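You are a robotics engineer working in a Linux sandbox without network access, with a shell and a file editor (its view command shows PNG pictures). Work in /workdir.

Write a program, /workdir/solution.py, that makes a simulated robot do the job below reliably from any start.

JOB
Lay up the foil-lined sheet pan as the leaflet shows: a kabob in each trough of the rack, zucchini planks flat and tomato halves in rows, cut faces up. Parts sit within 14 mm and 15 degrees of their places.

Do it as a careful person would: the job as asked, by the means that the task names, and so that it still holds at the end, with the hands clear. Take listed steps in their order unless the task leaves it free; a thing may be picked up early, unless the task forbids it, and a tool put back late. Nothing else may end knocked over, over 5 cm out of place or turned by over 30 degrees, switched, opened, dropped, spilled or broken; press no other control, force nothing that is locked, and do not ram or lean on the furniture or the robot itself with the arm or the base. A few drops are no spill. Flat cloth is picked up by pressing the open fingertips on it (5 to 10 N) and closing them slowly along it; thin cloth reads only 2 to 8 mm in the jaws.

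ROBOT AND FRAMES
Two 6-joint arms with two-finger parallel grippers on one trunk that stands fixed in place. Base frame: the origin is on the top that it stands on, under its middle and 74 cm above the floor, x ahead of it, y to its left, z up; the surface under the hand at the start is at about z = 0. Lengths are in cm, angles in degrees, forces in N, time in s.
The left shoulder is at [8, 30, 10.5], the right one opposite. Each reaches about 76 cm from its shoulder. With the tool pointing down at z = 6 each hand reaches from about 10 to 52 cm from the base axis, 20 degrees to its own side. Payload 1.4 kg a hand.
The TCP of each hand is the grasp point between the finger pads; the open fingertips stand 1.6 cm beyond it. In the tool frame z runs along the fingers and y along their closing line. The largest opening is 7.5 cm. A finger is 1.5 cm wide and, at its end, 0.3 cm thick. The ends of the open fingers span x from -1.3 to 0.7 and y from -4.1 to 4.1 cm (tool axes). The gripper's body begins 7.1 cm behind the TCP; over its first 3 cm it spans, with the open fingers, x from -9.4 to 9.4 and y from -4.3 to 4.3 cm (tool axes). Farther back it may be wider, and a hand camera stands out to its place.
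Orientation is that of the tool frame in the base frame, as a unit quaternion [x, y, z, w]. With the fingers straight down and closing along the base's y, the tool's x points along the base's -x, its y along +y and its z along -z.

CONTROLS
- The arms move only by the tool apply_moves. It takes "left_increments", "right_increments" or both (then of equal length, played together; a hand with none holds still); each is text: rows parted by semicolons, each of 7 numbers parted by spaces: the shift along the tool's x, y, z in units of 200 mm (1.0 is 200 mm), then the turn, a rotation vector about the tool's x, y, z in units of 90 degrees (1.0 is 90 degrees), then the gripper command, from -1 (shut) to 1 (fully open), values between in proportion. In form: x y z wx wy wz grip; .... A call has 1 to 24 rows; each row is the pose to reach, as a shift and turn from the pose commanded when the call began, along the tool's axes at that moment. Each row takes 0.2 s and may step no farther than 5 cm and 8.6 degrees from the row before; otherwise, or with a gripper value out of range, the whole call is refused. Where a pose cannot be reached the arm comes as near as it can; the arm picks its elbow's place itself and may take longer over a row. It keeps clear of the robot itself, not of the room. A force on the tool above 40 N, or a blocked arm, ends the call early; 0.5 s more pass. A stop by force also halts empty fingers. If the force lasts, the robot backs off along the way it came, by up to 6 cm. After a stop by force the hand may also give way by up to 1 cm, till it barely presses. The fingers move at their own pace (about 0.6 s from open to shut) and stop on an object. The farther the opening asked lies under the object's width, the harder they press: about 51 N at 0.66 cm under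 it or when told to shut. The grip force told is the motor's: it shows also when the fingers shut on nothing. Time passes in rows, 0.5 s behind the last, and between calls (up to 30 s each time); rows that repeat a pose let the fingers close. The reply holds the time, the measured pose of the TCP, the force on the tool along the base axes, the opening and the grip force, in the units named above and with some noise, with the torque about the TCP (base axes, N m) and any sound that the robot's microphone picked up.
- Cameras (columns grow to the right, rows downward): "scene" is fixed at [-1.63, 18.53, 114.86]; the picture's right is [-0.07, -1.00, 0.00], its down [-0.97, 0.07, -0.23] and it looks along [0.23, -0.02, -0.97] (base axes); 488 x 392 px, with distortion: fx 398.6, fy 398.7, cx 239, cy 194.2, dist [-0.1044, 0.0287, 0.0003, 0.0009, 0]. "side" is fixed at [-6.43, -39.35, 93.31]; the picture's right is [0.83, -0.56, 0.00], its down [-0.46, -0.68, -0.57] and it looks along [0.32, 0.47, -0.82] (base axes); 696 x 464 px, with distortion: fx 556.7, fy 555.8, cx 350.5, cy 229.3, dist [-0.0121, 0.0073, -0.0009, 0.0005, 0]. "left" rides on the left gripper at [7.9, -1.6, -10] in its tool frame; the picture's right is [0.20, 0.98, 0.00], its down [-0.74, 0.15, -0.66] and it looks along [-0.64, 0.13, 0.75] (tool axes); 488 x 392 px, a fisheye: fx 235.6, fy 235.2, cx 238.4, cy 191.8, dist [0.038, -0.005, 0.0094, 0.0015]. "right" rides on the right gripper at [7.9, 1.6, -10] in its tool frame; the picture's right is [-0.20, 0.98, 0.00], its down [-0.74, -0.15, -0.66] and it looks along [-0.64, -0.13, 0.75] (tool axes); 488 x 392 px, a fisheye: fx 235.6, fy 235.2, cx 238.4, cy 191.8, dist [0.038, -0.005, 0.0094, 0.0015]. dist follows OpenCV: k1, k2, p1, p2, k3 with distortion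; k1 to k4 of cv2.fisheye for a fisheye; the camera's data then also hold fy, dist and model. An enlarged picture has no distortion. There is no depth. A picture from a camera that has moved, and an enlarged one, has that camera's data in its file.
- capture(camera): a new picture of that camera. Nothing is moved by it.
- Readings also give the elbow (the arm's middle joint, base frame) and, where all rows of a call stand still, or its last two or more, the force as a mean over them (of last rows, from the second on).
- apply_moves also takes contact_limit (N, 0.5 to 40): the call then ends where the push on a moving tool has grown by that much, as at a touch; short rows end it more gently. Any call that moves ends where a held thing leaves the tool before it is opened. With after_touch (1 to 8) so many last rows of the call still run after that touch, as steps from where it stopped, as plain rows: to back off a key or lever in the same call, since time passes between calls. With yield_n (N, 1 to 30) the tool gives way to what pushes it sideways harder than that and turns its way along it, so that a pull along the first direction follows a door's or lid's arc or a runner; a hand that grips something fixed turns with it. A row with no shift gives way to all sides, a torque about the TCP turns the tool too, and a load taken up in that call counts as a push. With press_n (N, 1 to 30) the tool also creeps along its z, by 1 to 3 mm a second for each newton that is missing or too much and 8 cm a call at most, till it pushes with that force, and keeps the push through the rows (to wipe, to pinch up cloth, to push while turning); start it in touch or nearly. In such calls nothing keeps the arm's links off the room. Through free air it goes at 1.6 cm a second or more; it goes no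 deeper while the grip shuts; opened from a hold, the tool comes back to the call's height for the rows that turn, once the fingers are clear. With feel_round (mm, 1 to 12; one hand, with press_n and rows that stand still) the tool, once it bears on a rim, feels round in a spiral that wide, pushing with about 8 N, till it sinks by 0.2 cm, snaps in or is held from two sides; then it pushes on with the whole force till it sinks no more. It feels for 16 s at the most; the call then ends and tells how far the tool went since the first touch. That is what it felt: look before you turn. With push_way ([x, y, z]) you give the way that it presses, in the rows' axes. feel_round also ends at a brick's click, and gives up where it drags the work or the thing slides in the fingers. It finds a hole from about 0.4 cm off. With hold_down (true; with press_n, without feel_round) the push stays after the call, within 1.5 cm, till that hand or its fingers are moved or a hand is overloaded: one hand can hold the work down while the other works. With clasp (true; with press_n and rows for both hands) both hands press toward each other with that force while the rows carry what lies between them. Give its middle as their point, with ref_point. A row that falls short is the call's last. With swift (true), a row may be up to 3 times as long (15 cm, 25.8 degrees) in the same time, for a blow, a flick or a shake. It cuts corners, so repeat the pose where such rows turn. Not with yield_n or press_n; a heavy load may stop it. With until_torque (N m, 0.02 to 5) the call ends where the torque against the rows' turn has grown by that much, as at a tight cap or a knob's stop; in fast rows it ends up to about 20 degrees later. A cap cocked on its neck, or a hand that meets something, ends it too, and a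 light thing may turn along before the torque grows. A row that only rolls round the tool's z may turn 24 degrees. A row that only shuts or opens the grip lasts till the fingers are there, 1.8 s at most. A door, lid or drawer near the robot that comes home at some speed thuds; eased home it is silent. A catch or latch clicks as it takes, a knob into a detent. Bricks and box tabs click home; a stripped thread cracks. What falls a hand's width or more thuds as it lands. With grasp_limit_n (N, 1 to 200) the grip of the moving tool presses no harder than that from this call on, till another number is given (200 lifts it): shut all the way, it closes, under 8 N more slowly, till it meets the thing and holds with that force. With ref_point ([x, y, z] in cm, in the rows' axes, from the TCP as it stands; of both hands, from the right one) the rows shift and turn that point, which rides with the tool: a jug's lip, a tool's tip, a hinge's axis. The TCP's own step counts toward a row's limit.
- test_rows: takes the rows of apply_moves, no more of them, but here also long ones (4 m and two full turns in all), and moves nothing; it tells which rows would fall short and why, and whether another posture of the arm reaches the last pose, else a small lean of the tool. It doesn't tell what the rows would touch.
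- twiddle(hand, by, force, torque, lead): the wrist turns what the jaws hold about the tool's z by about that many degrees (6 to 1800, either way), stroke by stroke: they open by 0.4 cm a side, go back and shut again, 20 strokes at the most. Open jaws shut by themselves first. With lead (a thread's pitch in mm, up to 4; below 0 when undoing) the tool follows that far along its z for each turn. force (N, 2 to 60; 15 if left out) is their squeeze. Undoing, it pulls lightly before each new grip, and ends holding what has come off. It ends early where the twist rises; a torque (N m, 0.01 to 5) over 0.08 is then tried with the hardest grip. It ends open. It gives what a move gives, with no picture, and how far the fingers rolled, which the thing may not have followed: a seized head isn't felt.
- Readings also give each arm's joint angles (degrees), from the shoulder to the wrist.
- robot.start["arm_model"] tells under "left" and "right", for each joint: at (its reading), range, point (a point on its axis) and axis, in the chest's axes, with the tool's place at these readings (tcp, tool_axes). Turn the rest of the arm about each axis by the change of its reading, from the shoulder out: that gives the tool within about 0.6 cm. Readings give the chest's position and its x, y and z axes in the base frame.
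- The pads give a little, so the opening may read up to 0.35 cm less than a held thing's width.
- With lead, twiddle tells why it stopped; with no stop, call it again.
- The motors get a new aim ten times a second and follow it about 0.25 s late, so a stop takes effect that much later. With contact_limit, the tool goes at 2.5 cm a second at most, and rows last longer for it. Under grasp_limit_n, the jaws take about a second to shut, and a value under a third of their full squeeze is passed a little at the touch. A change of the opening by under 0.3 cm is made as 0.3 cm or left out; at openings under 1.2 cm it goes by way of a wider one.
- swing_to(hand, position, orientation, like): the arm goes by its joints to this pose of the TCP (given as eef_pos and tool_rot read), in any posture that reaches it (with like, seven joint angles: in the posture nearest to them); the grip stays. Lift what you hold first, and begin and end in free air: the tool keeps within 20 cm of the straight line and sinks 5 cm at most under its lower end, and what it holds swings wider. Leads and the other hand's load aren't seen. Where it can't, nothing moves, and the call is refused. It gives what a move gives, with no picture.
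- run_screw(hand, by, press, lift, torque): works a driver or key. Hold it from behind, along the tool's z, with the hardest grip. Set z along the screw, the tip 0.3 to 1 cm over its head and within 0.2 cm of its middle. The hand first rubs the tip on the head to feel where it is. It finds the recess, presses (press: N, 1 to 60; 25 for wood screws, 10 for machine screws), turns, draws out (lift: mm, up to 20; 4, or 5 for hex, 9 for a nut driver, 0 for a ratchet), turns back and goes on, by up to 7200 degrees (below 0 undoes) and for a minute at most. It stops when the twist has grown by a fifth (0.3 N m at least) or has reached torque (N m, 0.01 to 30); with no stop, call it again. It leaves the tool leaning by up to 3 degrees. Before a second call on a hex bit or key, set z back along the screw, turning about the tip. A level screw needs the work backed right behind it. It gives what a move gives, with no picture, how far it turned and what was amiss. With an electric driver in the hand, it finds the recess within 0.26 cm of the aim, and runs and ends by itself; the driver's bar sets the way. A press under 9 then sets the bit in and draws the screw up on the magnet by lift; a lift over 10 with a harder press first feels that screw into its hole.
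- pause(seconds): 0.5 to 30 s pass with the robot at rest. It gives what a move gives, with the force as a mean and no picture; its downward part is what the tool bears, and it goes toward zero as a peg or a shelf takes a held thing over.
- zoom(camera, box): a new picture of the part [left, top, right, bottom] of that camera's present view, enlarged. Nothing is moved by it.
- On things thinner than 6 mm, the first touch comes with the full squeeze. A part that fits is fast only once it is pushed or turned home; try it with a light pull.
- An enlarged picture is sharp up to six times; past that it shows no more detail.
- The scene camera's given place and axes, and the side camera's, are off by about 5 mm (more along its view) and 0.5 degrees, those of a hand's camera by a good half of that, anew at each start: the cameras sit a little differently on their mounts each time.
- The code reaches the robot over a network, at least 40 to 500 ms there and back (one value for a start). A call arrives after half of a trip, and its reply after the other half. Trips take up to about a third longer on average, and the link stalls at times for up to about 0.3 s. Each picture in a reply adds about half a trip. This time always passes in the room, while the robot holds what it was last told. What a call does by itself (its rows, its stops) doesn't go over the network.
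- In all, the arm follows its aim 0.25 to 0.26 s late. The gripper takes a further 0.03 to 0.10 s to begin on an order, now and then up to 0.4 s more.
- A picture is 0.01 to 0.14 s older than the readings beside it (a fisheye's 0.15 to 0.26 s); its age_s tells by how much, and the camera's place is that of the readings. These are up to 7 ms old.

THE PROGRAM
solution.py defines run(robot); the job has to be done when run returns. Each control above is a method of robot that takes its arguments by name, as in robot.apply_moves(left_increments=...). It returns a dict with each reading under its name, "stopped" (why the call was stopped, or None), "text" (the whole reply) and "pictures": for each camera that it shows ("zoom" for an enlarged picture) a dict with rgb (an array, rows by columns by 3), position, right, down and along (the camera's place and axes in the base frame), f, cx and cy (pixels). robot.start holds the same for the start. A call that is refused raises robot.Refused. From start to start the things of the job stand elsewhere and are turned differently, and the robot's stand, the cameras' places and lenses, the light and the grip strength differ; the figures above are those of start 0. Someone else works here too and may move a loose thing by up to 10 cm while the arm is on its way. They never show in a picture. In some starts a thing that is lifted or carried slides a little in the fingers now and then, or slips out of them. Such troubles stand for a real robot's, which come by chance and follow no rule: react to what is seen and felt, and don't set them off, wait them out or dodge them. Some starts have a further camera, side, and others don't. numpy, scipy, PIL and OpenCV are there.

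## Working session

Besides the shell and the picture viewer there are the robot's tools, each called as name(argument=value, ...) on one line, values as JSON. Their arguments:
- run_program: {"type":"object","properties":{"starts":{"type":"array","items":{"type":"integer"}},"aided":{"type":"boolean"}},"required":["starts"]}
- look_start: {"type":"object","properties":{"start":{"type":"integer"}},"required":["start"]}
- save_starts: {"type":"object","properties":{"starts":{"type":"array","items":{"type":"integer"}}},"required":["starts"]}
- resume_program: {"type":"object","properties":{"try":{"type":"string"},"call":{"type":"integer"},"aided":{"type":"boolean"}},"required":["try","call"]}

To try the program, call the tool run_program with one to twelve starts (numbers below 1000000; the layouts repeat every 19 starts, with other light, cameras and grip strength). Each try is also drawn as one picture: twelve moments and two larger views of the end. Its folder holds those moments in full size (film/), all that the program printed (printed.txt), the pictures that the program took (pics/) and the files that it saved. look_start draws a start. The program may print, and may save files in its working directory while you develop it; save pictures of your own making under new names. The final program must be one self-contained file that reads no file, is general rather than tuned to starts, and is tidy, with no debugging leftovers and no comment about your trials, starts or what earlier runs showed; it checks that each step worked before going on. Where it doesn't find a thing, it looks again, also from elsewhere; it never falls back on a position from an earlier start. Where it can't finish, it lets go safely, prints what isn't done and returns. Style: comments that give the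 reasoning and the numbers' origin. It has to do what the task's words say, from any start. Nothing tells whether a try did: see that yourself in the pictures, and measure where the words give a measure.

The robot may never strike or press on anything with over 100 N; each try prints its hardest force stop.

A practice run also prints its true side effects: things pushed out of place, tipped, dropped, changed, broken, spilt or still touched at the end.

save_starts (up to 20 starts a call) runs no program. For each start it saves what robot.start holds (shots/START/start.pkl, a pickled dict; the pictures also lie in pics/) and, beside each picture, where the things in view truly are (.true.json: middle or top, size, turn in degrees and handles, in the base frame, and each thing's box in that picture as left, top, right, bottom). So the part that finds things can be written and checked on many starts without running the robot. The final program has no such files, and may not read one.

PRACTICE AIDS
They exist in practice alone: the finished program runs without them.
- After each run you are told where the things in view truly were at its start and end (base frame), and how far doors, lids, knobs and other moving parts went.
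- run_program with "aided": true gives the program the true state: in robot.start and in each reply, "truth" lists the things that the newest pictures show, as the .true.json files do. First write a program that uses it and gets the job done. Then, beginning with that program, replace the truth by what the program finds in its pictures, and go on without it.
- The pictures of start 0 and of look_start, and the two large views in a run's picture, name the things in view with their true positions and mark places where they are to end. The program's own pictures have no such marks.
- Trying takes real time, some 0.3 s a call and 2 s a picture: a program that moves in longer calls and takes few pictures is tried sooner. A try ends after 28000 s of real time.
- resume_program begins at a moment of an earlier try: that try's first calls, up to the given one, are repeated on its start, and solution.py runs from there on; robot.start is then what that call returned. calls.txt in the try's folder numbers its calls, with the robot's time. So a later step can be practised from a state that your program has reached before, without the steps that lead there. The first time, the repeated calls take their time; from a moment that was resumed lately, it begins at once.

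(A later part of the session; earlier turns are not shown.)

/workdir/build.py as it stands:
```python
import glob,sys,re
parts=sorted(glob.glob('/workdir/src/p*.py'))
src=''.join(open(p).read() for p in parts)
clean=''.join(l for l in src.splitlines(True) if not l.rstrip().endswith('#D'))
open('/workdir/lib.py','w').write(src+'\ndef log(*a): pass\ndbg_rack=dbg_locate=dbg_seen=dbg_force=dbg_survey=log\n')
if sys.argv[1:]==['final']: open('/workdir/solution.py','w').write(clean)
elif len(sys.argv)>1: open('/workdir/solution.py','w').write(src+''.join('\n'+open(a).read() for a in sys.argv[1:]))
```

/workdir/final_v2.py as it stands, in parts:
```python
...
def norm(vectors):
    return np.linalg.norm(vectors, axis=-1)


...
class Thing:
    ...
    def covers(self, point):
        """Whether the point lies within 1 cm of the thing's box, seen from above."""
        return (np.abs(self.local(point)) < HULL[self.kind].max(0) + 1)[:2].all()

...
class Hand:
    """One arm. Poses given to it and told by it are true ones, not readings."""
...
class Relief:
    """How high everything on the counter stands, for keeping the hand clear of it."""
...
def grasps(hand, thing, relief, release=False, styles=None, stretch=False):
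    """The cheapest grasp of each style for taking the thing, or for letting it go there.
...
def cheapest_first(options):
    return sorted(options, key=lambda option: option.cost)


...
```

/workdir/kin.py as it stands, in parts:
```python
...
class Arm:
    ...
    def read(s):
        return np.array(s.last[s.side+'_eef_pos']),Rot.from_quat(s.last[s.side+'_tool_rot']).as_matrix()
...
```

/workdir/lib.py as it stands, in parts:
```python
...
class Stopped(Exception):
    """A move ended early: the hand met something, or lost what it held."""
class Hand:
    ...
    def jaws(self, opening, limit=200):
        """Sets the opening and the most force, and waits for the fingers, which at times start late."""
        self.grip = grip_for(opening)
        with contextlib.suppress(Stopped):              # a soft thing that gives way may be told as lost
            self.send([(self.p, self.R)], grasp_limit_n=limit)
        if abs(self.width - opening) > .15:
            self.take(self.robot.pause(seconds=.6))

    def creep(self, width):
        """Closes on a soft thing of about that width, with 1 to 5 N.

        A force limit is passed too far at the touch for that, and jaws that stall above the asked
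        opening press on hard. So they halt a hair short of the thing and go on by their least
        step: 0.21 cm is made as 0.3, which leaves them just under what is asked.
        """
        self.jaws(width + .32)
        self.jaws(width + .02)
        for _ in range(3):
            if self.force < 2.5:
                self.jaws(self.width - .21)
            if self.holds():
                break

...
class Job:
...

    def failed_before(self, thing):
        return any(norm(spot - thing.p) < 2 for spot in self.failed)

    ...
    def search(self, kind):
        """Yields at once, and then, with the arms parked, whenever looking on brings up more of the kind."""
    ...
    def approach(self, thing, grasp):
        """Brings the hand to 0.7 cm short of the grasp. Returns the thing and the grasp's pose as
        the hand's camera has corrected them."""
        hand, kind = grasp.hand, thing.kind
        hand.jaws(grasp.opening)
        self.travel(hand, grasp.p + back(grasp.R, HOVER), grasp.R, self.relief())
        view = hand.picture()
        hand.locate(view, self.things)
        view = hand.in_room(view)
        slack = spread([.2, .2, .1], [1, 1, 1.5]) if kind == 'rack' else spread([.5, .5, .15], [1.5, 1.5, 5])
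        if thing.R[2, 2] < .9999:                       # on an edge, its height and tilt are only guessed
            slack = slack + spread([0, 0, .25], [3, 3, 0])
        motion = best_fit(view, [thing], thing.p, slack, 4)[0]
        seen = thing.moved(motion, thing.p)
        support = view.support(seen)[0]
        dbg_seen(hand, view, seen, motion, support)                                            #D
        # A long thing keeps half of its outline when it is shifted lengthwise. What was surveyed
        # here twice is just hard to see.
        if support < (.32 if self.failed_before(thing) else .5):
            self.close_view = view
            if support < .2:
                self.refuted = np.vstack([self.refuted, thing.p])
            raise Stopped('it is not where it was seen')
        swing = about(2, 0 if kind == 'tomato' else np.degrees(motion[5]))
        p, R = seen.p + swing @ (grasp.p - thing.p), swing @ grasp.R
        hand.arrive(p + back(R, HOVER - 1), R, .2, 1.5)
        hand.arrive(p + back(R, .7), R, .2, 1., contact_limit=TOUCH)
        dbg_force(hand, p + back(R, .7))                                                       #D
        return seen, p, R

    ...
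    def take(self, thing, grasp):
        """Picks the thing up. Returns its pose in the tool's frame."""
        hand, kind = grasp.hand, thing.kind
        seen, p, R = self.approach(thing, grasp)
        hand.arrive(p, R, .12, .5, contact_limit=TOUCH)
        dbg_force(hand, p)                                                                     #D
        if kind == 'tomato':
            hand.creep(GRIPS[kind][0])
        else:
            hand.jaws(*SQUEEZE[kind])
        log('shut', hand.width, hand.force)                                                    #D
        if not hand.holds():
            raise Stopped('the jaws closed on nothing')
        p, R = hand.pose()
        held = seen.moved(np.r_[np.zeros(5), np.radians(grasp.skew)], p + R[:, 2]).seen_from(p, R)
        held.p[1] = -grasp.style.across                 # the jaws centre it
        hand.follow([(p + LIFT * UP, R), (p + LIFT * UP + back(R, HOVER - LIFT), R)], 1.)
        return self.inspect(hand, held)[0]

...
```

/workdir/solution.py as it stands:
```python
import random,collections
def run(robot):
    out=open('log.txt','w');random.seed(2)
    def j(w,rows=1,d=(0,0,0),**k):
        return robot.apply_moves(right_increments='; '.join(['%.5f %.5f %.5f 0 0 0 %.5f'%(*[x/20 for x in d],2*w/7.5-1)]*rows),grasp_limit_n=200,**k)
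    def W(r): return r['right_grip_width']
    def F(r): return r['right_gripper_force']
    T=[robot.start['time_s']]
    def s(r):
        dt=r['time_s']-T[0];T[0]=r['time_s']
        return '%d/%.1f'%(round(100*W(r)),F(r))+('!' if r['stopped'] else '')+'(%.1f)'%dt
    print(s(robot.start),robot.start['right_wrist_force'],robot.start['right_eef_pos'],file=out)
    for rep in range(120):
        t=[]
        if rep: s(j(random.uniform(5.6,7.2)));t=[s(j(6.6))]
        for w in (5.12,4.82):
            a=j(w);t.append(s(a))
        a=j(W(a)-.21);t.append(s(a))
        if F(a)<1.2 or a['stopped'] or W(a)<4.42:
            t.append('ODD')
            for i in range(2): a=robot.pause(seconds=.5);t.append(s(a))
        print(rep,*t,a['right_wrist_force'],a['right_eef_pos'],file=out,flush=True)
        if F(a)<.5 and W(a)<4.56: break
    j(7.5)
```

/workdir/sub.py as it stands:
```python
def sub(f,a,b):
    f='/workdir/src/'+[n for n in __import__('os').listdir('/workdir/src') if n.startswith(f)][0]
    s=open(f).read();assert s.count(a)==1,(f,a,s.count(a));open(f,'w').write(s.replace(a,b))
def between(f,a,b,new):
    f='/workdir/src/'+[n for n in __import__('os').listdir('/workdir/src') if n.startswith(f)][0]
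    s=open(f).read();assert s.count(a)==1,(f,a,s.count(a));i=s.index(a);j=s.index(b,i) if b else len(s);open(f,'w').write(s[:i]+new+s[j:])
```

```bash
cd /workdir && cat > e15.py <<'E'
from sub import *
sub('p4','def creep(self, width):','def creep(self, width, wary):')
sub('p4','''        step: 0.21 cm is made as 0.3, which leaves them just under what is asked.
''','''        step: 0.21 cm is made as 0.3, which leaves them just under what is asked. If wary, they
        give up when they meet resistance before that step, which would stall them.
''')
sub('p4','''        self.jaws(width + .02)
''','''        self.jaws(width + .02)
        if wary and self.force > .6:
            raise Stopped('a finger has caught on something')
''')
sub('p6','hand.creep(GRIPS[kind][0])','hand.creep(GRIPS[kind][0], self.mishaps(thing) < 3)')
sub('p6','''    def failed_before(self, thing):
        return any(''','''    def mishaps(self, thing):
        return sum(''')
import re
f='/workdir/src/'+[n for n in __import__('os').listdir('/workdir/src') if n.startswith('p6')][0]
s=open(f).read().replace('self.failed_before(','self.mishaps(');open(f,'w').write(s)
E
python3 e15.py; python3 - <<'E'
import glob,re
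for f in sorted(glob.glob('/workdir/runs/*/log.txt')):
    L=open(f).read().split('\n')
    for i,l in enumerate(L):
        m=re.search(r'wide (\[.*\]) ([\d.-]+) against ([\d.-]+)',l)
        if m and float(m[2])>float(m[3])+10:
            put=any('pan check' in x for x in L[i-2:i]) or 'seen' in L[i-1]
            mv=[x for x in L[:i] if 'MOVE' in x]
            nx=[x for x in L[i:] if 'MOVE' in x]
            print(f.split('/')[-2],'PUT ' if put else 'look',m[1],m[2],m[3],'|',mv[-1][14:85] if mv else '','|',nx[0][14:45] if nx and put else '')
E
```

```text
048_start59 look [ 0.32  0.4   0.51  0.48  0.77 -1.02] 29.5 14.45 | kabob [58.8  34.49  1.55] 160.31 -> [32.88 17.77  2.9 ] left [25.   0.  | 
048_start59 look [ 0.63  0.45 -0.13 -2.49  0.21  1.31] 30.73 5.26 | kabob [67.38 40.69  1.55] 86.08 -> [28.25 18.35  2.9 ] left [0.  0.  0. | 
048_start59 PUT  [-0.01  0.39  0.54 -0.59 -0.28  0.49] 33.89 23.62 | tomato [39.67 -4.    1.55] 0.23 -> [39.82 -3.15  1.55] right [0.  0.  0 | tomato [ 64.04 -26.8    1.15] -
048_start59 look [ 0.62  0.72  0.12  0.22 -0.62  0.18] 17.65 -5.38 | tomato [ 64.04 -26.8    1.15] -0.09 -> [26.88 -1.86  1.55] right [31.   | 
048_start70 look [ 0.52  0.94  0.24 -0.78 -1.24 -0.09] 13.61 -5.71 | kabob [58.69 49.92  1.55] 39.61 -> [30.65 26.87  2.9 ] left [31.   0.   | 
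048_start70 look [ 0.4   0.84  0.05 -1.19 -0.55 -0.06] 36.75 13.33 | kabob [60.62 51.69  1.55] 43.93 -> [30.65 26.85  2.9 ] left [36.   0.   | 
048_start70 PUT  [-0.15 -0.19  0.42 -0.49  0.28  1.49] 24.67 13.3 | plank [ 46.26 -18.01   1.3 ] -0.7 -> [30.78 14.91  1.3 ] right [18.  0. | tomato [15.79  2.03  1.15] -0.1
049_start65 PUT  [ 0.02  0.64  0.02 -0.31  0.46 -0.49] 27.33 16.34 | tomato [60.52 -7.95  1.15] -0.03 -> [30.02  6.22  1.55] right [36.   0. | tomato [30.61  6.89  1.55] -0.0
049_start70 look [-0.12  0.05  0.25 -1.2  -1.01  0.56] 34.34 23.55 | kabob [47.33 57.35  1.95] 146.79 -> [40.14 27.08  2.9 ] left [-10.    0 | 
049_start70 look [ 0.2  -0.31  0.31 -0.95  0.33  1.65] 22.58 10.89 | plank [23.04 12.57  0.9 ] 89.25 -> [30.83 14.95  1.3 ] right [18.   0.  | 
056_start243 PUT  [ 0.59  0.78  0.11  0.08 -0.4   0.89] -30.49 -49.32 | plank [30.43 -6.23  1.3 ] 81.19 -> [ 19.  -10.    0.9] left [10.   0.   | kabob [45.3   7.11  3.71] 99.19
056_start243 look [ 0.59  0.05 -0.9  -2.19  1.95 -1.71] 22.91 -28.87 | kabob [45.3   7.11  3.71] 99.19 -> [44.   22.5   1.95] left [10.   0.   | 
056_start243 look [ 0.11 -0.02 -0.79  0.5  -0.23 -0.05] 33.37 16.04 |  kabob [35.87  6.1   3.73] 96.15 -> [24.    5.    1.55] left [0.  0.  0 | 
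056_start243 look [ 0.3   0.25 -0.6  -1.85  0.83 -1.35] 42.59 22.1 |  kabob [40.57  6.92  3.82] 96.5 -> [41.5  22.5   1.95] left [0.  0.  0. | 
056_start243 PUT  [ 0.14  0.62 -0.41  0.66 -0.11 -0.74] 14.59 -2.74 |  kabob [40.57  6.92  3.82] 96.5 -> [41.5  22.5   1.95] left [0.  0.  0. |  kabob [41.64 23.21  1.95] -0.3
056_start243 look [ 0.24 -0.16 -0.65  0.54  0.42 -0.1 ] 32.08 20.67 |  kabob [35.9   6.23  3.72] 96.57 -> [24.    5.    1.55] left [0.  0.  0 | 
056_start252 look [ 0.78  0.16 -0.18  0.09 -0.5   0.64] 7.98 -5.3 | plank [38.17 -9.65  1.3 ] 0.33 -> [30.41 -6.84  1.3 ] right [25.    0.  | 
056_start252 look [ 0.53  0.16 -0.02 -0.4  -0.3   1.28] 17.69 7.14 | plank [38.16 -9.66  1.3 ] 0.85 -> [30.42 -6.89  1.3 ] left [18.  0.  0. | 
056_start252 look [ 0.16  0.81  0.51 -1.12  0.31 -0.46] -9.33 -22.85 | plank [ 18.81 -24.63   0.9 ] 90.2 -> [30.42 -6.89  1.3 ] right [0. 0. 0 | 
056_start252 look [ 0.15 -0.44  0.61 -0.59  0.6   0.67] 19.62 8.71 | plank [ 17.03 -17.75   0.9 ] 90.75 -> [30.43 -6.82  1.3 ] right [0. 0.  | 
056_start252 look [-0.73  0.13  0.69  0.88 -0.22 -0.62] 32.8 20.52 | plank [ 17.03 -17.75   0.9 ] 90.75 -> [30.43 -6.82  1.3 ] right [0. 0.  | 
056_start256 look [-0.05  0.23 -0.7  -1.31  0.92  0.41] 37.58 21.16 | kabob [30.13 10.99  4.66] 92.23 -> [21.5  10.    1.55] left [0.  0.  0. | 
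056_start256 look [ 0.75 -0.18 -1.31  0.12 -0.93 -0.11] 16.72 -26.47 | kabob [44.08 11.34  4.31] 90.09 -> [41.5  32.5   1.95] left [0.  0.  0. | 
056_start256 look [ 0.26 -0.08 -0.95  1.94 -1.9   0.39] 30.02 8.2 | kabob [30.04 11.26  4.76] 90.1 -> [21.5  12.5   1.55] right [10.   0.   | 
056_start256 PUT  [ 0.21 -0.28 -0.3   0.99  1.17 -0.34] 20.49 10.39 | kabob [33.18 14.59  4.57] 90.18 -> [16.5  20.    1.55] left [0.  0.  0. | kabob [21.74 12.82  1.55] 90.62
056_start256 PUT  [ 0.08  0.03 -0.87  2.39  0.5   0.54] -4.97 -19.39 | kabob [29.82 10.72  4.49] 90.89 -> [21.5  10.    1.55] right [10.   0.  | kabob [21.75 10.56  1.55] 90.14
056_start256 PUT  [ 0.07 -0.11 -0.85  2.09  0.31  0.79] -6.6 -24.56 | kabob [29.87 10.69  4.49] 92.16 -> [21.5  10.    1.55] right [10.   0.  | kabob [34.46 11.02  3.45] 91.32
056_start256 PUT  [ 0.62  0.03 -0.8   0.35 -0.32  1.08] 22.26 -11.78 | plank [ 42.88 -24.8    1.3 ] 91.26 -> [44.96 -1.39  1.3 ] right [10.  0 | kabob [29.62 11.04  4.82] 88.37
056_start256 look [ 0.38 -0.35 -0.77  2.7   0.4   0.82] 29.67 0.63 | kabob [29.62 11.04  4.82] 88.37 -> [21.5  10.    1.55] right [10.   0.  | 
056_start256 look [ 0.14 -0.33 -0.71  2.25  0.    0.77] 41.75 20.77 |  kabob [29.92 11.04  4.66] 92.13 -> [21.5   7.5   1.55] right [10.   0. | 
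056_start256 PUT  [-0.37  0.18 -0.64 -0.1   1.88 -0.59] -17.27 -30.9 |  kabob [29.92 11.04  4.66] 92.13 -> [21.5   7.5   1.55] right [10.   0. |  kabob [21.73  7.81  1.55] 90.4
056_start256 look [ 0.07 -0.33  0.46 -1.91 -0.22  0.28] 30.13 14.42 |  plank [13.93 -3.35  0.9 ] 115.83 -> [35.08 -1.45  1.3 ] right [0. 0. 0 | 
056_start256 PUT  [ 0.24  0.08  0.48 -0.76 -0.19  0.16] 4.5 -6.59 |  plank [13.93 -3.35  0.9 ] 115.83 -> [35.08 -1.45  1.3 ] right [0. 0. 0 |  plank [ 49.36 -23.95   1.3 ] 8
056_start256 PUT  [-0.22 -0.46 -0.24  0.03 -0.78  1.11] 29.57 17.61 |  tomato [ 51.51 -38.06   1.7 ] 0.2 -> [31.02 -9.58  1.55] right [0.  0. |  plank [21.21 -4.38  0.9 ] 89.0
056_start256 look [-0.27 -0.27  0.19 -1.03  0.12 -1.01] 19.77 6.96 |  plank [40.92 -1.68  1.3 ] 83.74 -> [21.5 -5.   0.9] left [10.    0.    | 
057_start243 look [ 0.29  0.23  0.42  1.03 -0.7  -0.98] 37.84 24.31 | plank [ 60.55 -32.65   0.9 ] 76.17 -> [16.5  5.   0.9] right [-20.   0. | 
057_start243 look [ 0.05 -0.61  0.11  0.08  0.21 -1.93] 29.53 17.18 | tomato [ 49.96 -42.23   1.55] -0.43 -> [ 37.13 -14.19   1.55] right [0. | 
057_start243 look [-0.4   0.34  0.51 -0.23 -0.18  0.52] 32.75 22.31 | tomato [ 49.96 -42.23   1.55] -0.43 -> [ 37.13 -14.19   1.55] right [0. | 
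057_start243 look [ 0.24 -0.38 -0.06  1.95  0.15 -1.7 ] 29.46 17.99 | tomato [ 38.91 -37.82   1.55] -0.32 -> [ 30.62 -14.26   1.55] right [0. | 
057_start252 look [-0.66  0.22 -0.3  -0.25  1.04  0.62] 27.76 17.19 | kabob [61.57 32.45  1.55] 69.28 -> [30.63  5.42  2.9 ] left [-10.    0. | 
057_start252 look [ 0.09 -0.32  0.62  0.45  1.7  -0.54] 24.33 7.31 | plank [ 14.95 -28.44   0.9 ] 63.77 -> [ 19.  -25.    0.9] right [-10.   | 
057_start252 look [-0.09 -0.68  0.47  0.91 -0.86 -1.66] 17.59 7.23 | tomato [ 40.31 -52.96   1.15] 0.01 -> [ 37.89 -14.88   1.55] right [-20 | 
057_start256 look [ 0.54  0.25  0.24 -0.03  1.07 -0.4 ] 25.75 13.34 | kabob [59.6  34.07  1.55] 160.69 -> [30.34 10.64  2.9 ] left [25.   0.  | 
057_start256 PUT  [ 0.06 -0.55 -0.58  0.31  1.81 -1.21] 41.66 13.21 | kabob [59.6  34.07  1.55] 160.69 -> [30.34 10.64  2.9 ] left [25.   0.  | plank [ 42.9  -24.75   1.3 ] 91
057_start256 look [ 0.74  0.22  0.22 -0.45  0.32  0.56] 30.24 19.73 | tomato [ 51.52 -38.08   1.7 ] 0.19 -> [37.59 -9.6   1.55] right [0.  0. | 
058_start252 look [ 0.14 -0.33  0.63  0.3   1.6  -0.38] 26.47 11.77 | plank [ 14.95 -28.45   0.9 ] 63.74 -> [ 19.  -25.    0.9] right [-10.   | 
058_start252 look [ 0.05 -0.37  0.54  0.29 -0.83 -1.9 ] 32.33 17.15 | tomato [ 40.44 -53.36   1.15] 0.01 -> [ 37.87 -14.93   1.55] right [-20 | 
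058_start256 look [ 0.56  0.23  0.09  0.02  1.06 -0.3 ] 24.38 13.18 | kabob [59.61 34.09  1.55] 160.75 -> [30.21 10.81  2.9 ] left [25.   0.  | 
058_start256 PUT  [-0.05 -0.45 -0.34  1.    1.79 -1.09] 37.24 24.34 | kabob [59.61 34.09  1.55] 160.75 -> [30.21 10.81  2.9 ] left [25.   0.  | plank [ 42.9  -24.75   1.3 ] 91
058_start55 look [ 0.48 -0.11  0.31  0.   -0.85  1.34] 24.91 12.54 | tomato [ 52.28 -30.74   1.15] 0.11 -> [ 33.17 -15.4    1.55] right [10. | 
061_start55 look [-0.5  -0.52  0.29 -0.4   0.13  0.1 ] 31.3 21.16 | tomato [ -1.8  -16.46   1.15] 0.02 -> [ 20.18 -14.44   1.55] left [10.  | 
062_start309 look [-0.51  0.26 -0.7  -0.19  1.12  0.78] 28.96 16.63 | kabob [62.1  33.15  1.55] 69.27 -> [31.49  5.99  2.9 ] left [-10.    0. | 
062_start309 look [-0.11 -0.09  0.34  0.13  0.82  0.46] 23.17 11.44 | tomato [ 32.39 -38.72   1.55] -0.02 -> [ 45.14 -14.17   1.55] right [0. | 
062_start55 look [-0.19 -0.71  0.57 -0.64  0.1  -0.  ] 32.59 21.47 | tomato [ -1.8  -16.46   1.15] 0.02 -> [ 20.21 -14.44   1.55] left [10.  | 
062_start93 look [ 0.47 -0.4   0.59 -0.81 -0.05 -0.71] 16.85 -1.87 | tomato [ 52.46 -31.14   1.15] -0.08 -> [ 20.41 -14.39   1.55] right [0. | 
063_start55 look [-0.41 -0.53  1.7  -1.41  0.98  0.08] 16.23 3.83 | tomato [ -1.79 -16.46   1.15] 0.01 -> [ 20.21 -14.48   1.55] left [10.  | 
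064_start55 look [-0.35 -0.69  0.66 -0.77  0.34 -0.  ] 30.6 17.94 | tomato [ -1.8  -16.46   1.15] 0.02 -> [ 20.19 -14.48   1.55] left [10.  | 
066_start258 look [ 0.14  0.28  0.74 -1.28 -0.22  0.24] 29.48 13.26 | plank [ 19.33 -40.62   0.9 ] 8.81 -> [ 14.39 -41.38   0.9 ] right None  | 
066_start258 look [-0.29 -0.08  0.71 -0.44  0.57 -0.27] 31.14 18.97 | plank [ 14.73 -41.67   0.9 ] 16.07 -> [21.27  2.76  1.3 ] right [0. 0.  | 
070_start1271 look [ 0.86 -0.16 -0.04  0.11  0.58 -0.12] 34.25 17.87 | tomato [ 50.87 -32.34   1.15] 0.1 -> [ 19.31 -15.71   1.55] right [0.   | 
070_start1442 look [-0.02  1.05 -0.32 -2.37 -1.57 -0.34] 36.28 24.19 |  | 
070_start1442 look [ 0.29 -0.3   0.14 -0.74  1.14 -1.22] 34.41 23.96 | kabob [39.19  2.78  3.01] 80.24 -> [37.57  4.3   3.02] left [18.   0.   | 
070_start1442 look [ 0.29  0.03 -0.45 -2.21 -0.08 -0.07] 29.1 16.76 | kabob [39.27  3.61  3.03] 81.92 -> [37.51  4.45  3.33] left [18.   0.   | 
070_start1442 look [ 0.24 -0.2  -0.53  0.17  0.36 -0.36] 35.14 24.81 | kabob [39.31  3.63  3.46] 82.41 -> [37.66  4.46  3.12] right [18.   0.  | 
070_start1442 look [-0.16 -0.08 -0.54  0.53  1.52 -0.68] 38.08 23.74 | kabob [39.27  3.64  3.39] 82.9 -> [37.61  4.47  3.21] left [-30.    0.  | 
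070_start1442 look [ 0.26 -0.32 -0.3   1.53  1.59 -0.17] 15.35 3.94 | kabob [27.85  3.68  3.71] 88.8 -> [28.15  5.22  3.25] right [10.   0.   | 
070_start1442 PUT  [ 0.36 -0.21 -0.17  0.39  2.15  0.21] 23.58 12.06 | kabob [27.85  3.68  3.71] 88.8 -> [28.15  5.22  3.25] right [10.   0.   | kabob [39.41  3.62  3.03] 81.87
070_start1442 PUT  [ 0.49 -0.32 -0.53 -0.82  1.67  0.73] 34.6 19.71 |  plank [ 27.54 -30.48   1.3 ] 87.83 -> [36.1  -7.71  1.3 ] right [0. 0. |  plank [ 34.42 -31.3    1.3 ] 9
070_start1442 PUT  [-0.3   0.16  0.05  1.53 -1.33 -1.35] 31.64 20.87 |  plank [ 40.74 -30.47   1.64] 87.93 -> [26.23 -6.98  1.3 ] right [0. 0. |  kabob [39.25  3.73  3.9 ] 83.5
070_start1442 look [-0.07  0.05 -0.33 -2.19 -0.38 -1.73] 23.94 4.97 |  kabob [39.34  3.68  3.27] 82.7 -> [37.53  4.27  3.4 ] left [-10.    0. | 
070_start1442 look [ 0.29 -0.2  -1.04  0.13  2.05 -0.16] 24.0 6.66 |  kabob [24.23  5.72  4.46] 87.75 -> [24.   22.5   1.95] left [0.  0.  0 | 
070_start1442 PUT  [-0.42 -0.1  -0.58  1.46  1.3   1.78] 11.76 -17.19 |  kabob [24.23  5.72  4.46] 87.75 -> [24.   22.5   1.95] left [0.  0.  0 |  kabob [29.07  5.06  4.46] 89.4
070_start1442 look [-0.36 -0.48  0.29  0.26 -0.63  0.01] 36.31 20.35 |  rack [31.99  4.89  2.76] 85.14 -> [30.06  5.    1.7 ] left [18.    0.  | 
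070_start1442 look [ 0.13 -0.42  0.59 -1.13 -0.99 -2.37] 7.27 -16.35 |  kabob [41.32  1.36  4.24] 89.89 -> [36.5  27.5   1.95] left [10.   0.  | 
070_start1442 look [-0.39 -0.61  0.3   0.45 -0.93 -0.62] 27.15 12.16 |  rack [32.06  4.82  2.76] 83.18 -> [30.3   4.97  1.7 ] left [-20.     0 | 
070_start1442 look [ 0.05 -0.59  0.32 -0.35  0.1  -1.61] 21.18 2.5 |  kabob [28.36  4.49  3.77] 68.35 -> [14.    7.5   1.55] left [0.  0.  1 | 
070_start1442 PUT  [-0.66  0.28  0.22  1.06 -1.25  0.3 ] 22.43 12.14 |  kabob [32.02  4.45  3.6 ] 109.36 -> [14.    7.5   1.55] right [0.  0.  | 
078_start1271 look [ 0.95 -0.18  0.03  0.15  0.51  0.13] 35.53 0.92 | tomato [ 50.82 -32.37   1.15] 0.14 -> [ 19.31 -15.7    1.55] right [-10 | 
078_start1442 look [-0.33  0.37  0.83 -0.88  0.7   0.43] 10.23 -1.71 | plank [ 24.32 -49.97   1.14] 9.07 -> [21.34 -6.6   1.3 ] right [-10.    | 
078_start1442 look [-0.52  0.68  0.63 -0.13 -1.12 -1.  ] 20.7 -0.14 | tomato [ 54.81 -33.55   1.15] 0.33 -> [ 34.57 -15.84   1.55] right [-10 | 
078_start1442 look [ 0.33 -0.41  0.7   0.04  0.11  0.02] 18.18 7.18 | tomato [ -1.45 -17.71   1.15] 0.07 -> [ 28.05 -15.31   1.55] right [0.  | 
078_start1442 look [-0.46  0.64  0.38 -0.09 -1.65 -1.89] 26.04 3.46 | tomato [ 42.33 -50.16   1.15] -0.03 -> [ 21.58 -14.79   1.55] right [-1 | 
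078_start243 look [-0.33 -0.22  1.06  0.22  0.7   1.14] 29.03 17.49 | plank [  9.44 -12.08   0.9 ] 36.45 -> [34.58 -6.04  1.3 ] left [10.  0. | 
078_start243 look [-0.54  0.35  0.5  -0.25 -0.31  0.57] 30.22 15.65 | tomato [ 50.09 -42.42   1.56] 0.05 -> [ 37.13 -14.18   1.55] right [0.  | 
078_start243 look [ 0.02 -0.34  0.05  2.43 -0.01  0.05] 29.37 18.42 | tomato [ 38.72 -37.86   1.55] -0.24 -> [ 30.63 -14.25   1.55] right [0. | 
081_start2010 PUT  [-0.05  0.9  -0.3  -0.69 -0.68  0.12] 37.08 24.1 | tomato [ 51.25 -42.28   1.61] -0.28 -> [ 31.8  -14.2    1.55] right [0. | tomato [ 31.98 -13.11   1.55] -
081_start256 look [ 0.45  0.29  0.1   0.05  1.13 -0.43] 24.78 14.04 | kabob [59.61 34.09  1.55] 160.9 -> [30.33 10.89  2.9 ] left [25.   0.   | 
```

```bash
cd /workdir && python3 build.py && cp final_v2.py old2.py && nproc && cat > t4.py <<'E'
import pickle,glob,numpy as np,lib,old2,multiprocessing as mp
np.set_printoptions(suppress=True,precision=1)
class FR: start=pickle.load(open('shots/17/start.pkl','rb'))
def one(f):
    out=[];done=[]
    for n,things,towel,hs in pickle.load(open(f,'rb'))[1:]:
        for i,t in enumerate(things):
            if t[0] not in lib.STEPS or any(k==t[0] and np.linalg.norm(p-t[1])<1 for k,p in done): continue
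            done.append(t[:2]);c=[]
            onpan=any(k=='pan' and lib.Thing(k,p,R).covers(t[1]) for k,p,R in things)
            if onpan and '081' not in f: continue
            for M in (old2,lib):
                T=[M.Thing(*x) for x in things];rel=M.Relief(T[:i]+T[i+1:],towel);H=[M.Hand(FR,s) for s in ('left','right')]
                for h,x in zip(H,hs): h.causes=x[0]
                G=M.cheapest_first([g for h in H for g in M.grasps(h,T[i],rel).values()])
                c.append((round(G[0].cost,2),tuple(G[0].style),round(float(G[0].opening),1)) if G else (np.inf,))
            if c[1][0]>c[0][0]+.35: out.append((f[5:-8],n,t[0],t[1],'PAN' if onpan else '',*c))
    return out,len(done)
fs=[f for f in sorted(glob.glob('runs/*/rec.pkl')) if int(f[5:8])>=46 and '056' not in f and '070_start1442' not in f]
with mp.Pool(4) as p:
    R=p.map(one,fs)
print(len(fs),sum(r[1] for r in R))
for r in R:
    for o in r[0]: print(str(o).replace('np.float64','').replace('array',''))
E
time python3 t4.py
```

```text
2
63 1590
('047_start59', 537, 'kabob', ([-5.1, 33.7,  1.6]), '', ((0.17), (-10, 0, 0, 0, 0.9), 5.1), ((1.52), (0, 0, 0, 0, 0.9), 5.1))
('049_start64', 38, 'kabob', ([41.8, 66.3,  1.6]), '', ((2.25), (25, 0, 0, 0, 0.3), 5.1), ((2.69), (25, 0, 0, 0, 0.3), 5.1))
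('057_start243', 40, 'tomato', ([ 50. , -42.3,   1.5]), '', ((0.06), (0, 0, 0, 0, 1.2), 6.6), ((0.7), (0, 0, 0, 0, 0.9), 6.6))
('057_start256', 40, 'tomato', ([ 51.5, -38.1,   1.7]), '', ((0.0), (0, 0, 0, 0, 1.2), 6.6), ((0.45), (0, 0, 0, 0, 0.9), 6.6))
('057_start256', 40, 'tomato', ([-6.5, 62. ,  1.1]), '', ((0.0), (0, 0, 0, 0, 1.2), 6.6), ((0.6), (0, 0, 0, 0, 1.2), 6.6))
('058_start224', 40, 'tomato', ([ 51.8, -43.6,   1.7]), '', ((0.0), (0, 0, 0, 0, 1.2), 6.6), ((0.45), (0, 0, 0, 0, 0.9), 6.6))
('058_start256', 40, 'tomato', ([ 51.7, -38. ,   1.8]), '', ((0.0), (0, 0, 0, 0, 1.2), 6.6), ((0.45), (0, 0, 0, 0, 0.9), 6.6))
('061_start17', 101, 'kabob', ([34. , 17.8,  2. ]), '', ((0.18), (0, 0, 0, 0, 0.9), 5.1), ((0.78), (0, 0, 0, 0, 0.6), 5.1))
('061_start302', 40, 'plank', ([ 23. , -47.1,   1.1]), '', ((1.43), (0, 7, 0, 0, 0.75), 5.7), (inf,))
('061_start36', 40, 'plank', ([ 22.1, -46.7,   1.1]), '', ((1.43), (0, 7, 0, 0, 0.75), 5.7), (inf,))
('061_start93', 40, 'plank', ([ 22.9, -47.7,   1.1]), '', ((1.43), (0, 7, 0, 0, 0.75), 5.7), (inf,))
('078_start1442', 40, 'plank', ([ 24.3, -50. ,   1.1]), '', ((1.15), (0, 7, 0, 0, 1.0), 5.7), (inf,))
('078_start243', 40, 'tomato', ([ 50.1, -42.5,   1.5]), '', ((0.06), (0, 0, 0, 0, 1.2), 6.6), ((0.7), (0, 0, 0, 0, 0.9), 6.6))
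('081_start1176', 108, 'kabob', ([35.7,  4.4,  2.9]), 'PAN', ((0.0), (0, 0, 0, 0, 0.9), 5.1), ((0.45), (0, 0, 0, 0, 0.6), 5.1))
('081_start2010', 40, 'tomato', ([ 51.3, -42.3,   1.7]), '', ((0.0), (0, 0, 0, 0, 1.2), 6.6), ((0.45), (0, 0, 0, 0, 0.9), 6.6))
('081_start2010', 111, 'kabob', ([45.2,  6.1,  2.9]), 'PAN', ((0.0), (0, 0, 0, 0, 0.9), 5.1), ((0.45), (0, 0, 0, 0, 0.6), 5.1))
('081_start2010', 217, 'kabob', ([30.9,  6.3,  2.9]), 'PAN', ((0.73), (0, 0, 0, 0, 0.9), 3.7), ((1.19), (0, 0, 0, 0, 0.6), 3.7))
('081_start256', 40, 'tomato', ([ 51.7, -38. ,   1.8]), '', ((0.0), (0, 0, 0, 0, 1.2), 6.6), ((0.45), (0, 0, 0, 0, 0.9), 6.6))
('081_start256', 106, 'kabob', ([44.8, 11.1,  2.9]), 'PAN', ((0.0), (0, 0, 0, 0, 0.9), 5.1), ((0.45), (0, 0, 0, 0, 0.6), 5.1))
('081_start256', 231, 'kabob', ([30.4, 11.1,  2.9]), 'PAN', ((1.17), (0, 0, 0, 0, 0.9), 4.3), ((1.78), (0, 0, 0, 0, 0.6), 3.7))
real	5m41.283s
user	10m33.983s
sys	0m11.659s
```

```bash
cd /workdir; python3 build.py shim.py
```

```text
(no output)
```

run_program(starts=[2010,1176,243], aided=true)

```text
start 2010: the program ran to its end; ended at 926 s after 535 calls; force stops 0; side effects: none; picture: runs/083_start2010/film.png
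truly, at the start (base frame, cm): foil-lined sheet pan middle [37.8, -1.9, 1.2], turned 1.0 degrees; kabob rack middle [32.2, 28.5, 1.7], turned 1.0 degrees; shaped beef kabob middle [46.3, 37.0, 1.9], turned 3.0 degrees; zucchini plank middle [8.6, -12.2, 0.9], turned 35.0 degrees; shaped beef kabob middle [45.8, 31.6, 1.9], turned -1.0 degrees; zucchini plank middle [31.2, -25.2, 1.3], turned -3.0 degrees; shaped beef kabob middle [46.5, 22.6, 1.9], turned -86.0 degrees; zucchini plank middle [61.6, -32.1, 0.9], turned -104.0 degrees; shaped beef kabob middle [59.2, 34.3, 1.5], turned -79.0 degrees; zucchini plank middle [49.3, -28.4, 1.3], turned -95.0 degrees; tomato half middle [30.9, -39.5, 1.6], turned -90.0 degrees; tomato half middle [40.0, -37.7, 1.6], turned 113.0 degrees; tomato half middle [50.9, -42.0, 1.6], turned -63.0 degrees; meat platter middle [39.0, 28.7, 0.6], turned -89.0 degrees; vegetable platter middle [39.4, -33.5, 0.6], turned -90.0 degrees; checked tea towel middle [35.6, -64.0, 1.8], its own corners [[32.6, -56.0, 0.1], [26.8, -61.8, 1.8], [42.5, -74.5, 0.1], [49.5, -59.7, 0.1]], 33% lying open
truly, at the end (base frame, cm): foil-lined sheet pan middle [37.8, -1.9, 1.2], turned 1.0 degrees; kabob rack middle [37.6, 6.5, 1.7], turned -90.0 degrees; shaped beef kabob middle [35.1, 6.3, 2.9], turned -90.0 degrees; zucchini plank middle [30.5, -5.8, 1.3], turned 92.0 degrees; shaped beef kabob middle [30.4, 6.6, 2.9], turned -90.0 degrees; zucchini plank middle [40.1, -5.4, 1.3], turned 91.0 degrees; shaped beef kabob middle [44.8, 6.4, 2.9], turned 90.0 degrees; zucchini plank middle [35.3, -5.8, 1.3], turned 92.0 degrees; shaped beef kabob middle [40.1, 6.5, 2.9], turned 90.0 degrees; zucchini plank middle [45.2, -6.1, 1.3], turned -88.0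 degrees; tomato half middle [38.0, -14.1, 1.6], turned -42.0 degrees; tomato half middle [44.4, -14.0, 1.6], turned 160.0 degrees; tomato half middle [31.4, -13.8, 1.6], turned 166.0 degrees
The pan is laid up as the leaflet shows.

start 1176: the program ran to its end; ended at 898 s after 521 calls; force stops 0; side effects: none; picture: runs/083_start1176/film.png
truly, at the start (base frame, cm): foil-lined sheet pan middle [27.8, -2.9, 1.2], turned -4.0 degrees; kabob rack middle [20.1, 28.8, 1.7], turned 0.0 degrees; shaped beef kabob middle [34.4, 36.9, 1.9], turned 2.0 degrees; zucchini plank middle [22.8, -47.6, 0.9], turned -169.0 degrees; shaped beef kabob middle [33.8, 31.5, 1.9], turned -2.0 degrees; zucchini plank middle [26.1, -28.4, 1.3], turned -93.0 degrees; shaped beef kabob middle [25.8, 46.0, 1.5], turned -155.0 degrees; zucchini plank middle [32.7, -29.2, 1.3], turned -88.0 degrees; shaped beef kabob middle [33.9, 20.7, 1.9], turned -2.0 degrees; zucchini plank middle [39.3, -28.4, 1.3], turned -95.0 degrees; tomato half middle [-2.1, -16.3, 1.2], turned -170.0 degrees; tomato half middle [52.8, -31.3, 1.2], turned -137.0 degrees; tomato half middle [40.4, -47.2, 1.2], turned -157.0 degrees; vegetable platter middle [29.4, -33.5, 0.6], turned -90.0 degrees; meat platter middle [26.9, 28.8, 0.6], turned -90.0 degrees; leaflet middle [54.7, 1.7, 13.3], turned -86.0 degrees
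truly, at the end (base frame, cm): foil-lined sheet pan middle [27.8, -2.9, 1.2], turned -4.0 degrees; kabob rack middle [28.7, 5.6, 1.7], turned -95.0 degrees; shaped beef kabob middle [21.5, 6.2, 2.9], turned -95.0 degrees; zucchini plank middle [20.2, -5.9, 1.3], turned -93.0 degrees; shaped beef kabob middle [31.1, 5.4, 2.8], turned -95.0 degrees; zucchini plank middle [30.0, -6.8, 1.3], turned -94.0 degrees; shaped beef kabob middle [26.3, 5.7, 2.9], turned 85.0 degrees; zucchini plank middle [34.9, -7.4, 1.3], turned -94.0 degrees; shaped beef kabob middle [35.9, 4.9, 2.9], turned -95.0 degrees; zucchini plank middle [25.2, -6.4, 1.3], turned -95.0 degrees; tomato half middle [26.9, -14.9, 1.6], turned 179.0 degrees; tomato half middle [33.4, -15.3, 1.6], turned 7.0 degrees; tomato half middle [20.1, -14.1, 1.6], turned 71.0 degrees
The tomato needs another try: the arm cannot get there.
The pan is laid up as the leaflet shows.

start 243: the program ran to its end; ended at 1101 s after 588 calls; force stops 0; side effects: none; picture: runs/083_start243/film.png
truly, at the start (base frame, cm): foil-lined sheet pan middle [37.8, -1.9, 1.2], turned 1.0 degrees; kabob rack middle [32.2, 28.5, 1.7], turned 1.0 degrees; shaped beef kabob middle [46.3, 37.0, 1.9], turned 3.0 degrees; zucchini plank middle [8.6, -12.2, 0.9], turned 35.0 degrees; shaped beef kabob middle [45.8, 31.6, 1.9], turned -1.0 degrees; zucchini plank middle [31.2, -25.2, 1.3], turned -3.0 degrees; shaped beef kabob middle [46.5, 22.6, 1.9], turned -86.0 degrees; zucchini plank middle [61.6, -32.1, 0.9], turned -104.0 degrees; shaped beef kabob middle [59.2, 34.3, 1.5], turned -79.0 degrees; zucchini plank middle [49.3, -28.4, 1.3], turned -95.0 degrees; tomato half middle [30.9, -39.5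, 1.6], turned -90.0 degrees; tomato half middle [40.0, -37.7, 1.6], turned 113.0 degrees; tomato half middle [50.9, -42.0, 1.6], turned -63.0 degrees; meat platter middle [39.0, 28.7, 0.6], turned -89.0 degrees; vegetable platter middle [39.4, -33.5, 0.6], turned -90.0 degrees; checked tea towel middle [35.6, -64.0, 1.8], its own corners [[32.6, -56.0, 0.1], [26.8, -61.8, 1.8], [42.5, -74.5, 0.1], [49.5, -59.7, 0.1]], 33% lying open
truly, at the end (base frame, cm): foil-lined sheet pan middle [37.8, -1.9, 1.2], turned 1.0 degrees; kabob rack middle [37.6, 6.6, 1.7], turned -90.0 degrees; shaped beef kabob middle [35.2, 6.6, 2.9], turned -90.0 degrees; zucchini plank middle [35.4, -5.9, 1.3], turned 92.0 degrees; shaped beef kabob middle [40.0, 6.4, 2.9], turned -90.0 degrees; zucchini plank middle [40.3, -5.3, 1.3], turned 91.0 degrees; shaped beef kabob middle [44.8, 6.5, 2.8], turned 90.0 degrees; zucchini plank middle [30.2, -5.4, 1.3], turned -89.0 degrees; shaped beef kabob middle [30.5, 6.9, 2.9], turned 90.0 degrees; zucchini plank middle [45.4, -5.6, 1.3], turned -88.0 degrees; tomato half middle [44.2, -13.9, 1.6], turned -115.0 degrees; tomato half middle [31.5, -13.6, 1.6], turned -175.0 degrees; tomato half middle [37.6, -13.7, 1.6], turned -74.0 degrees
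The plank needs another try: it is not where it was seen.
The plank needs another try: it is not where it was seen.
The pan is laid up as the leaflet shows.
```

```bash
cd /workdir; grep -h " shut 4\." runs/083_*/log.txt | tr '\n' ';'; echo; grep -n -A9 "MOVE tomato \[ *-" runs/083_start1176/log.txt | cut -c1-200; grep -n "doubtful" runs/083_start1176/log.txt | cut -c1-160; echo; grep -n "MOVE\|SEARCH\|support 0.[0-4]" runs/083_start243/log.txt | cut -c1-170
```

```text
 650 372 shut 4.58 1.4; 730 417 shut 4.55 2.6; 809 462 shut 4.54 2.6; 867 499 shut 4.54 1.8; 735 414 shut 4.56 3.1; 784 445 shut 4.61 2.2; 839 479 shut 4.56 2.7; 896 514 shut 4.59 1.8; 827 449 shut 4.61 1.7; 886 484 shut 4.54 3.0;1066 566 shut 4.54 1.8;
185: 683 403 MOVE tomato [ -2.04 -16.64   1.15] 0.07 -> [ 26.7  -15.24   1.55] left [10.   0.   0.   0.   1.2] lean 0.0 skew 0 6.6 0.11 0.11
186- 720 409   wide [-0.3  -0.38  0.53 -0.97  0.42  0.16] 18.25 against 12.26
187- 720 409   locate left m [-0.27 -0.39  0.48 -0.89  0.38  0.15] score 12.26 sd 0.29
188- 720 409   seen tomato [ -2.08 -16.66   1.19] m [-0.04 -0.01  0.04 -0.25 -0.16 -0.03] support 0.89
189- 723 411   at [-0.   -0.05  0.13] F [0.6, -0.3, 1.9]
190- 726 414   at [-0.03 -0.12 -0.12] F [0.2, 0.8, -0.7]
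191- 730 417 shut 4.55 2.6
192- 731 419   seen tomato [ 0.27 -0.38  1.39] m [-0.07 -0.04  0.1   0.41  1.22 -0.22] support 0.82
193- 738 422   pan check [array([0.1, 0.1, 0. ])]
194- 738 423   seen tomato [ 0.3  -0.38  1.45] m [ 0.04  0.    0.06 -0.03 -0.52  0.01] support 0.85
--
205: 775 448 MOVE tomato [ -1.81 -16.31   1.15] 0.05 -> [ 26.71 -15.22   1.55] left [10.   0.   0.   0.   1.2] lean 0.0 skew 0 6.6 0.12 0.11
206- 800 454   wide [-0.13 -0.37  0.2   0.02  0.75 -0.11] 22.1 against 17.88
207- 800 454   locate left m [-0.08 -0.34  0.09 -0.36  0.15 -0.04] score 17.88 sd 0.23
208- 800 454   seen tomato [ -1.87 -16.33   1.2 ] m [-0.05 -0.02  0.05 -0.11 -0.32  0.04] support 0.88
209- 803 456   at [-0.11  0.03  0.02] F [-0.1, -2.0, 0.6]
210- 806 459   at [0.   0.02 0.06] F [0.6, -0.1, 0.0]
211- 809 462 shut 4.54 2.6
212- 811 464   seen tomato [ 0.13 -0.31  1.35] m [-0.04  0.02  0.04 -0.35 -0.28 -0.07] support 0.85
213- 816 466   seen tomato [ 0.2  -0.31  1.38] m [ 0.08 -0.02  0.03 -1.13 -0.41  0.02] support 0.53
214- 816 466   locate left m [ 0.1  -0.34 -0.03  0.07  0.58  0.06] score 102.58 sd 0.2
175: 683 396   doubtful [ -2.04 -16.64   1.15] [0.  0.  0.  0.  1.2] [48. -0.  0.] False 2.88 True True
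178: 683 398   doubtful [ -2.04 -16.64   1.15] [0.  0.  0.  0.  1.2] [-168.   -0.    0.] False 2.88 True True
181: 683 400   doubtful [ -2.04 -16.64   1.15] [0.  0.  0.  0.  1.2] [-0. -0.  0.] False 2.91 True True
184: 683 402   doubtful [ -2.04 -16.64   1.15] [0.  0.  0.  0.  1.2] [-132.   -0.    0.] False 2.97 True True
204: 775 447   doubtful [ -1.81 -16.31   1.15] [-10.    0.    0.    0.    1.2] [132. -10.   0.] False 3.08 False False

13:  85  41 MOVE rack [31.43 27.68  1.7 ] 1.48 -> [36.93  6.07  1.7 ] left [ 0.    0.    0.   -2.36  1.  ] lean 0.0 skew 0 4.26 0.0 0.0
28: 140  74 MOVE kabob [45.67 21.86  2.05] 94.59 -> [43.97  5.94  2.9 ] left [0.  0.  0.  0.  0.9] lean 0.0 skew 0 5.1 0.0 0.0
43: 203 107 MOVE kabob [44.99 30.77  1.95] -0.84 -> [39.25  5.94  2.9 ] left [0.  0.  0.  0.  0.9] lean 0.0 skew 0 4.3 0.24 0.0
58: 257 139 MOVE kabob [45.49 36.15  1.95] 2.6 -> [34.53  5.95  2.9 ] left [0.  0.  0.  0.  0.9] lean 8.0 skew 0 5.1 0.76 0.0
73: 311 170 MOVE kabob [58.26 33.54  1.55] 99.87 -> [29.81  6.    2.9 ] left [0.  0.  0.  0.  0.9] lean -8.0 skew 0 5.1 0.55 0.0
88: 375 205 MOVE plank [ 48.46 -28.89   1.32] 85.49 -> [44.44 -5.95  1.3 ] right [10.  0.  0.  0.  1.] lean 0.0 skew 0 4.9 0.74 0.11
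103: 440 242 MOVE plank [  9.45 -12.07   0.9 ] 36.46 -> [39.51 -6.    1.3 ] right [0. 0. 0. 0. 1.] lean 0.0 skew 0 5.7 0.0 0.0
105: 458 246   seen plank [  9.25 -12.17   1.  ] m [-0.2  -0.1   0.1  -0.2   0.03 -1.41] support 0.42
113: 472 263 MOVE plank [ 30.42 -25.92   1.3 ] -1.54 -> [39.52 -5.99  1.3 ] right [0.  0.  0.  0.  0.5] lean 0.0 skew 0 5.7 1.15 0.75
128: 536 296 MOVE plank [  9.45 -12.08   0.9 ] 36.54 -> [34.58 -6.07  1.3 ] left [10.  0.  0.  0.  1.] lean 0.0 skew 0 5.7 1.15 0.11
143: 600 331 MOVE plank [ 60.55 -32.65   0.9 ] 76.12 -> [16.5 10.   0.9] right [-20.   0.   0.   0.   1.] lean 0.0 skew -18 6.67 1.79 0.44
146: 616 335   seen plank [ 60.55 -32.65   0.9 ] m [-0. -0.  0. -0.  0.  0.] support 0.0
151: 630 350 MOVE plank [ 68.51 -36.75   0.9 ] 68.61 -> [19.  10.   0.9] right [44.   -7.    0.    0.    0.75] lean -7.0 skew -32 7.06 7.31 3.23
157: 669 367   seen plank [0.79 0.17 1.37] m [-0.04  0.04  0.07  1.97  2.37  1.44] support 0.47
167: 705 388 SEARCH plank
169: 744 403 MOVE plank [19.2 10.1  0.9] 90.95 -> [29.64 -6.12  1.3 ] left [0. 0. 0. 0. 1.] lean 0.0 skew 0 5.7 0.0 0.0
184: 799 437 MOVE tomato [ 30.11 -39.93   1.55] 0.15 -> [ 43.61 -14.11   1.55] right [0.  0.  0.  0.  1.2] lean 0.0 skew 0 6.6 0.0 0.0
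199: 856 470 MOVE tomato [ 50.11 -42.43   1.57] -0.03 -> [ 37.13 -14.18   1.55] right [0.  0.  0.  0.  0.9] lean 0.0 skew 0 6.6 0.64 0.45
214: 916 506 SEARCH tomato
242:1044 556 MOVE tomato [ 39.06 -38.     1.55] -0.11 -> [ 30.63 -14.26   1.55] right [0.  0.  0.  0.  1.2] lean 0.0 skew 0 6.6 0.0 0.0
```

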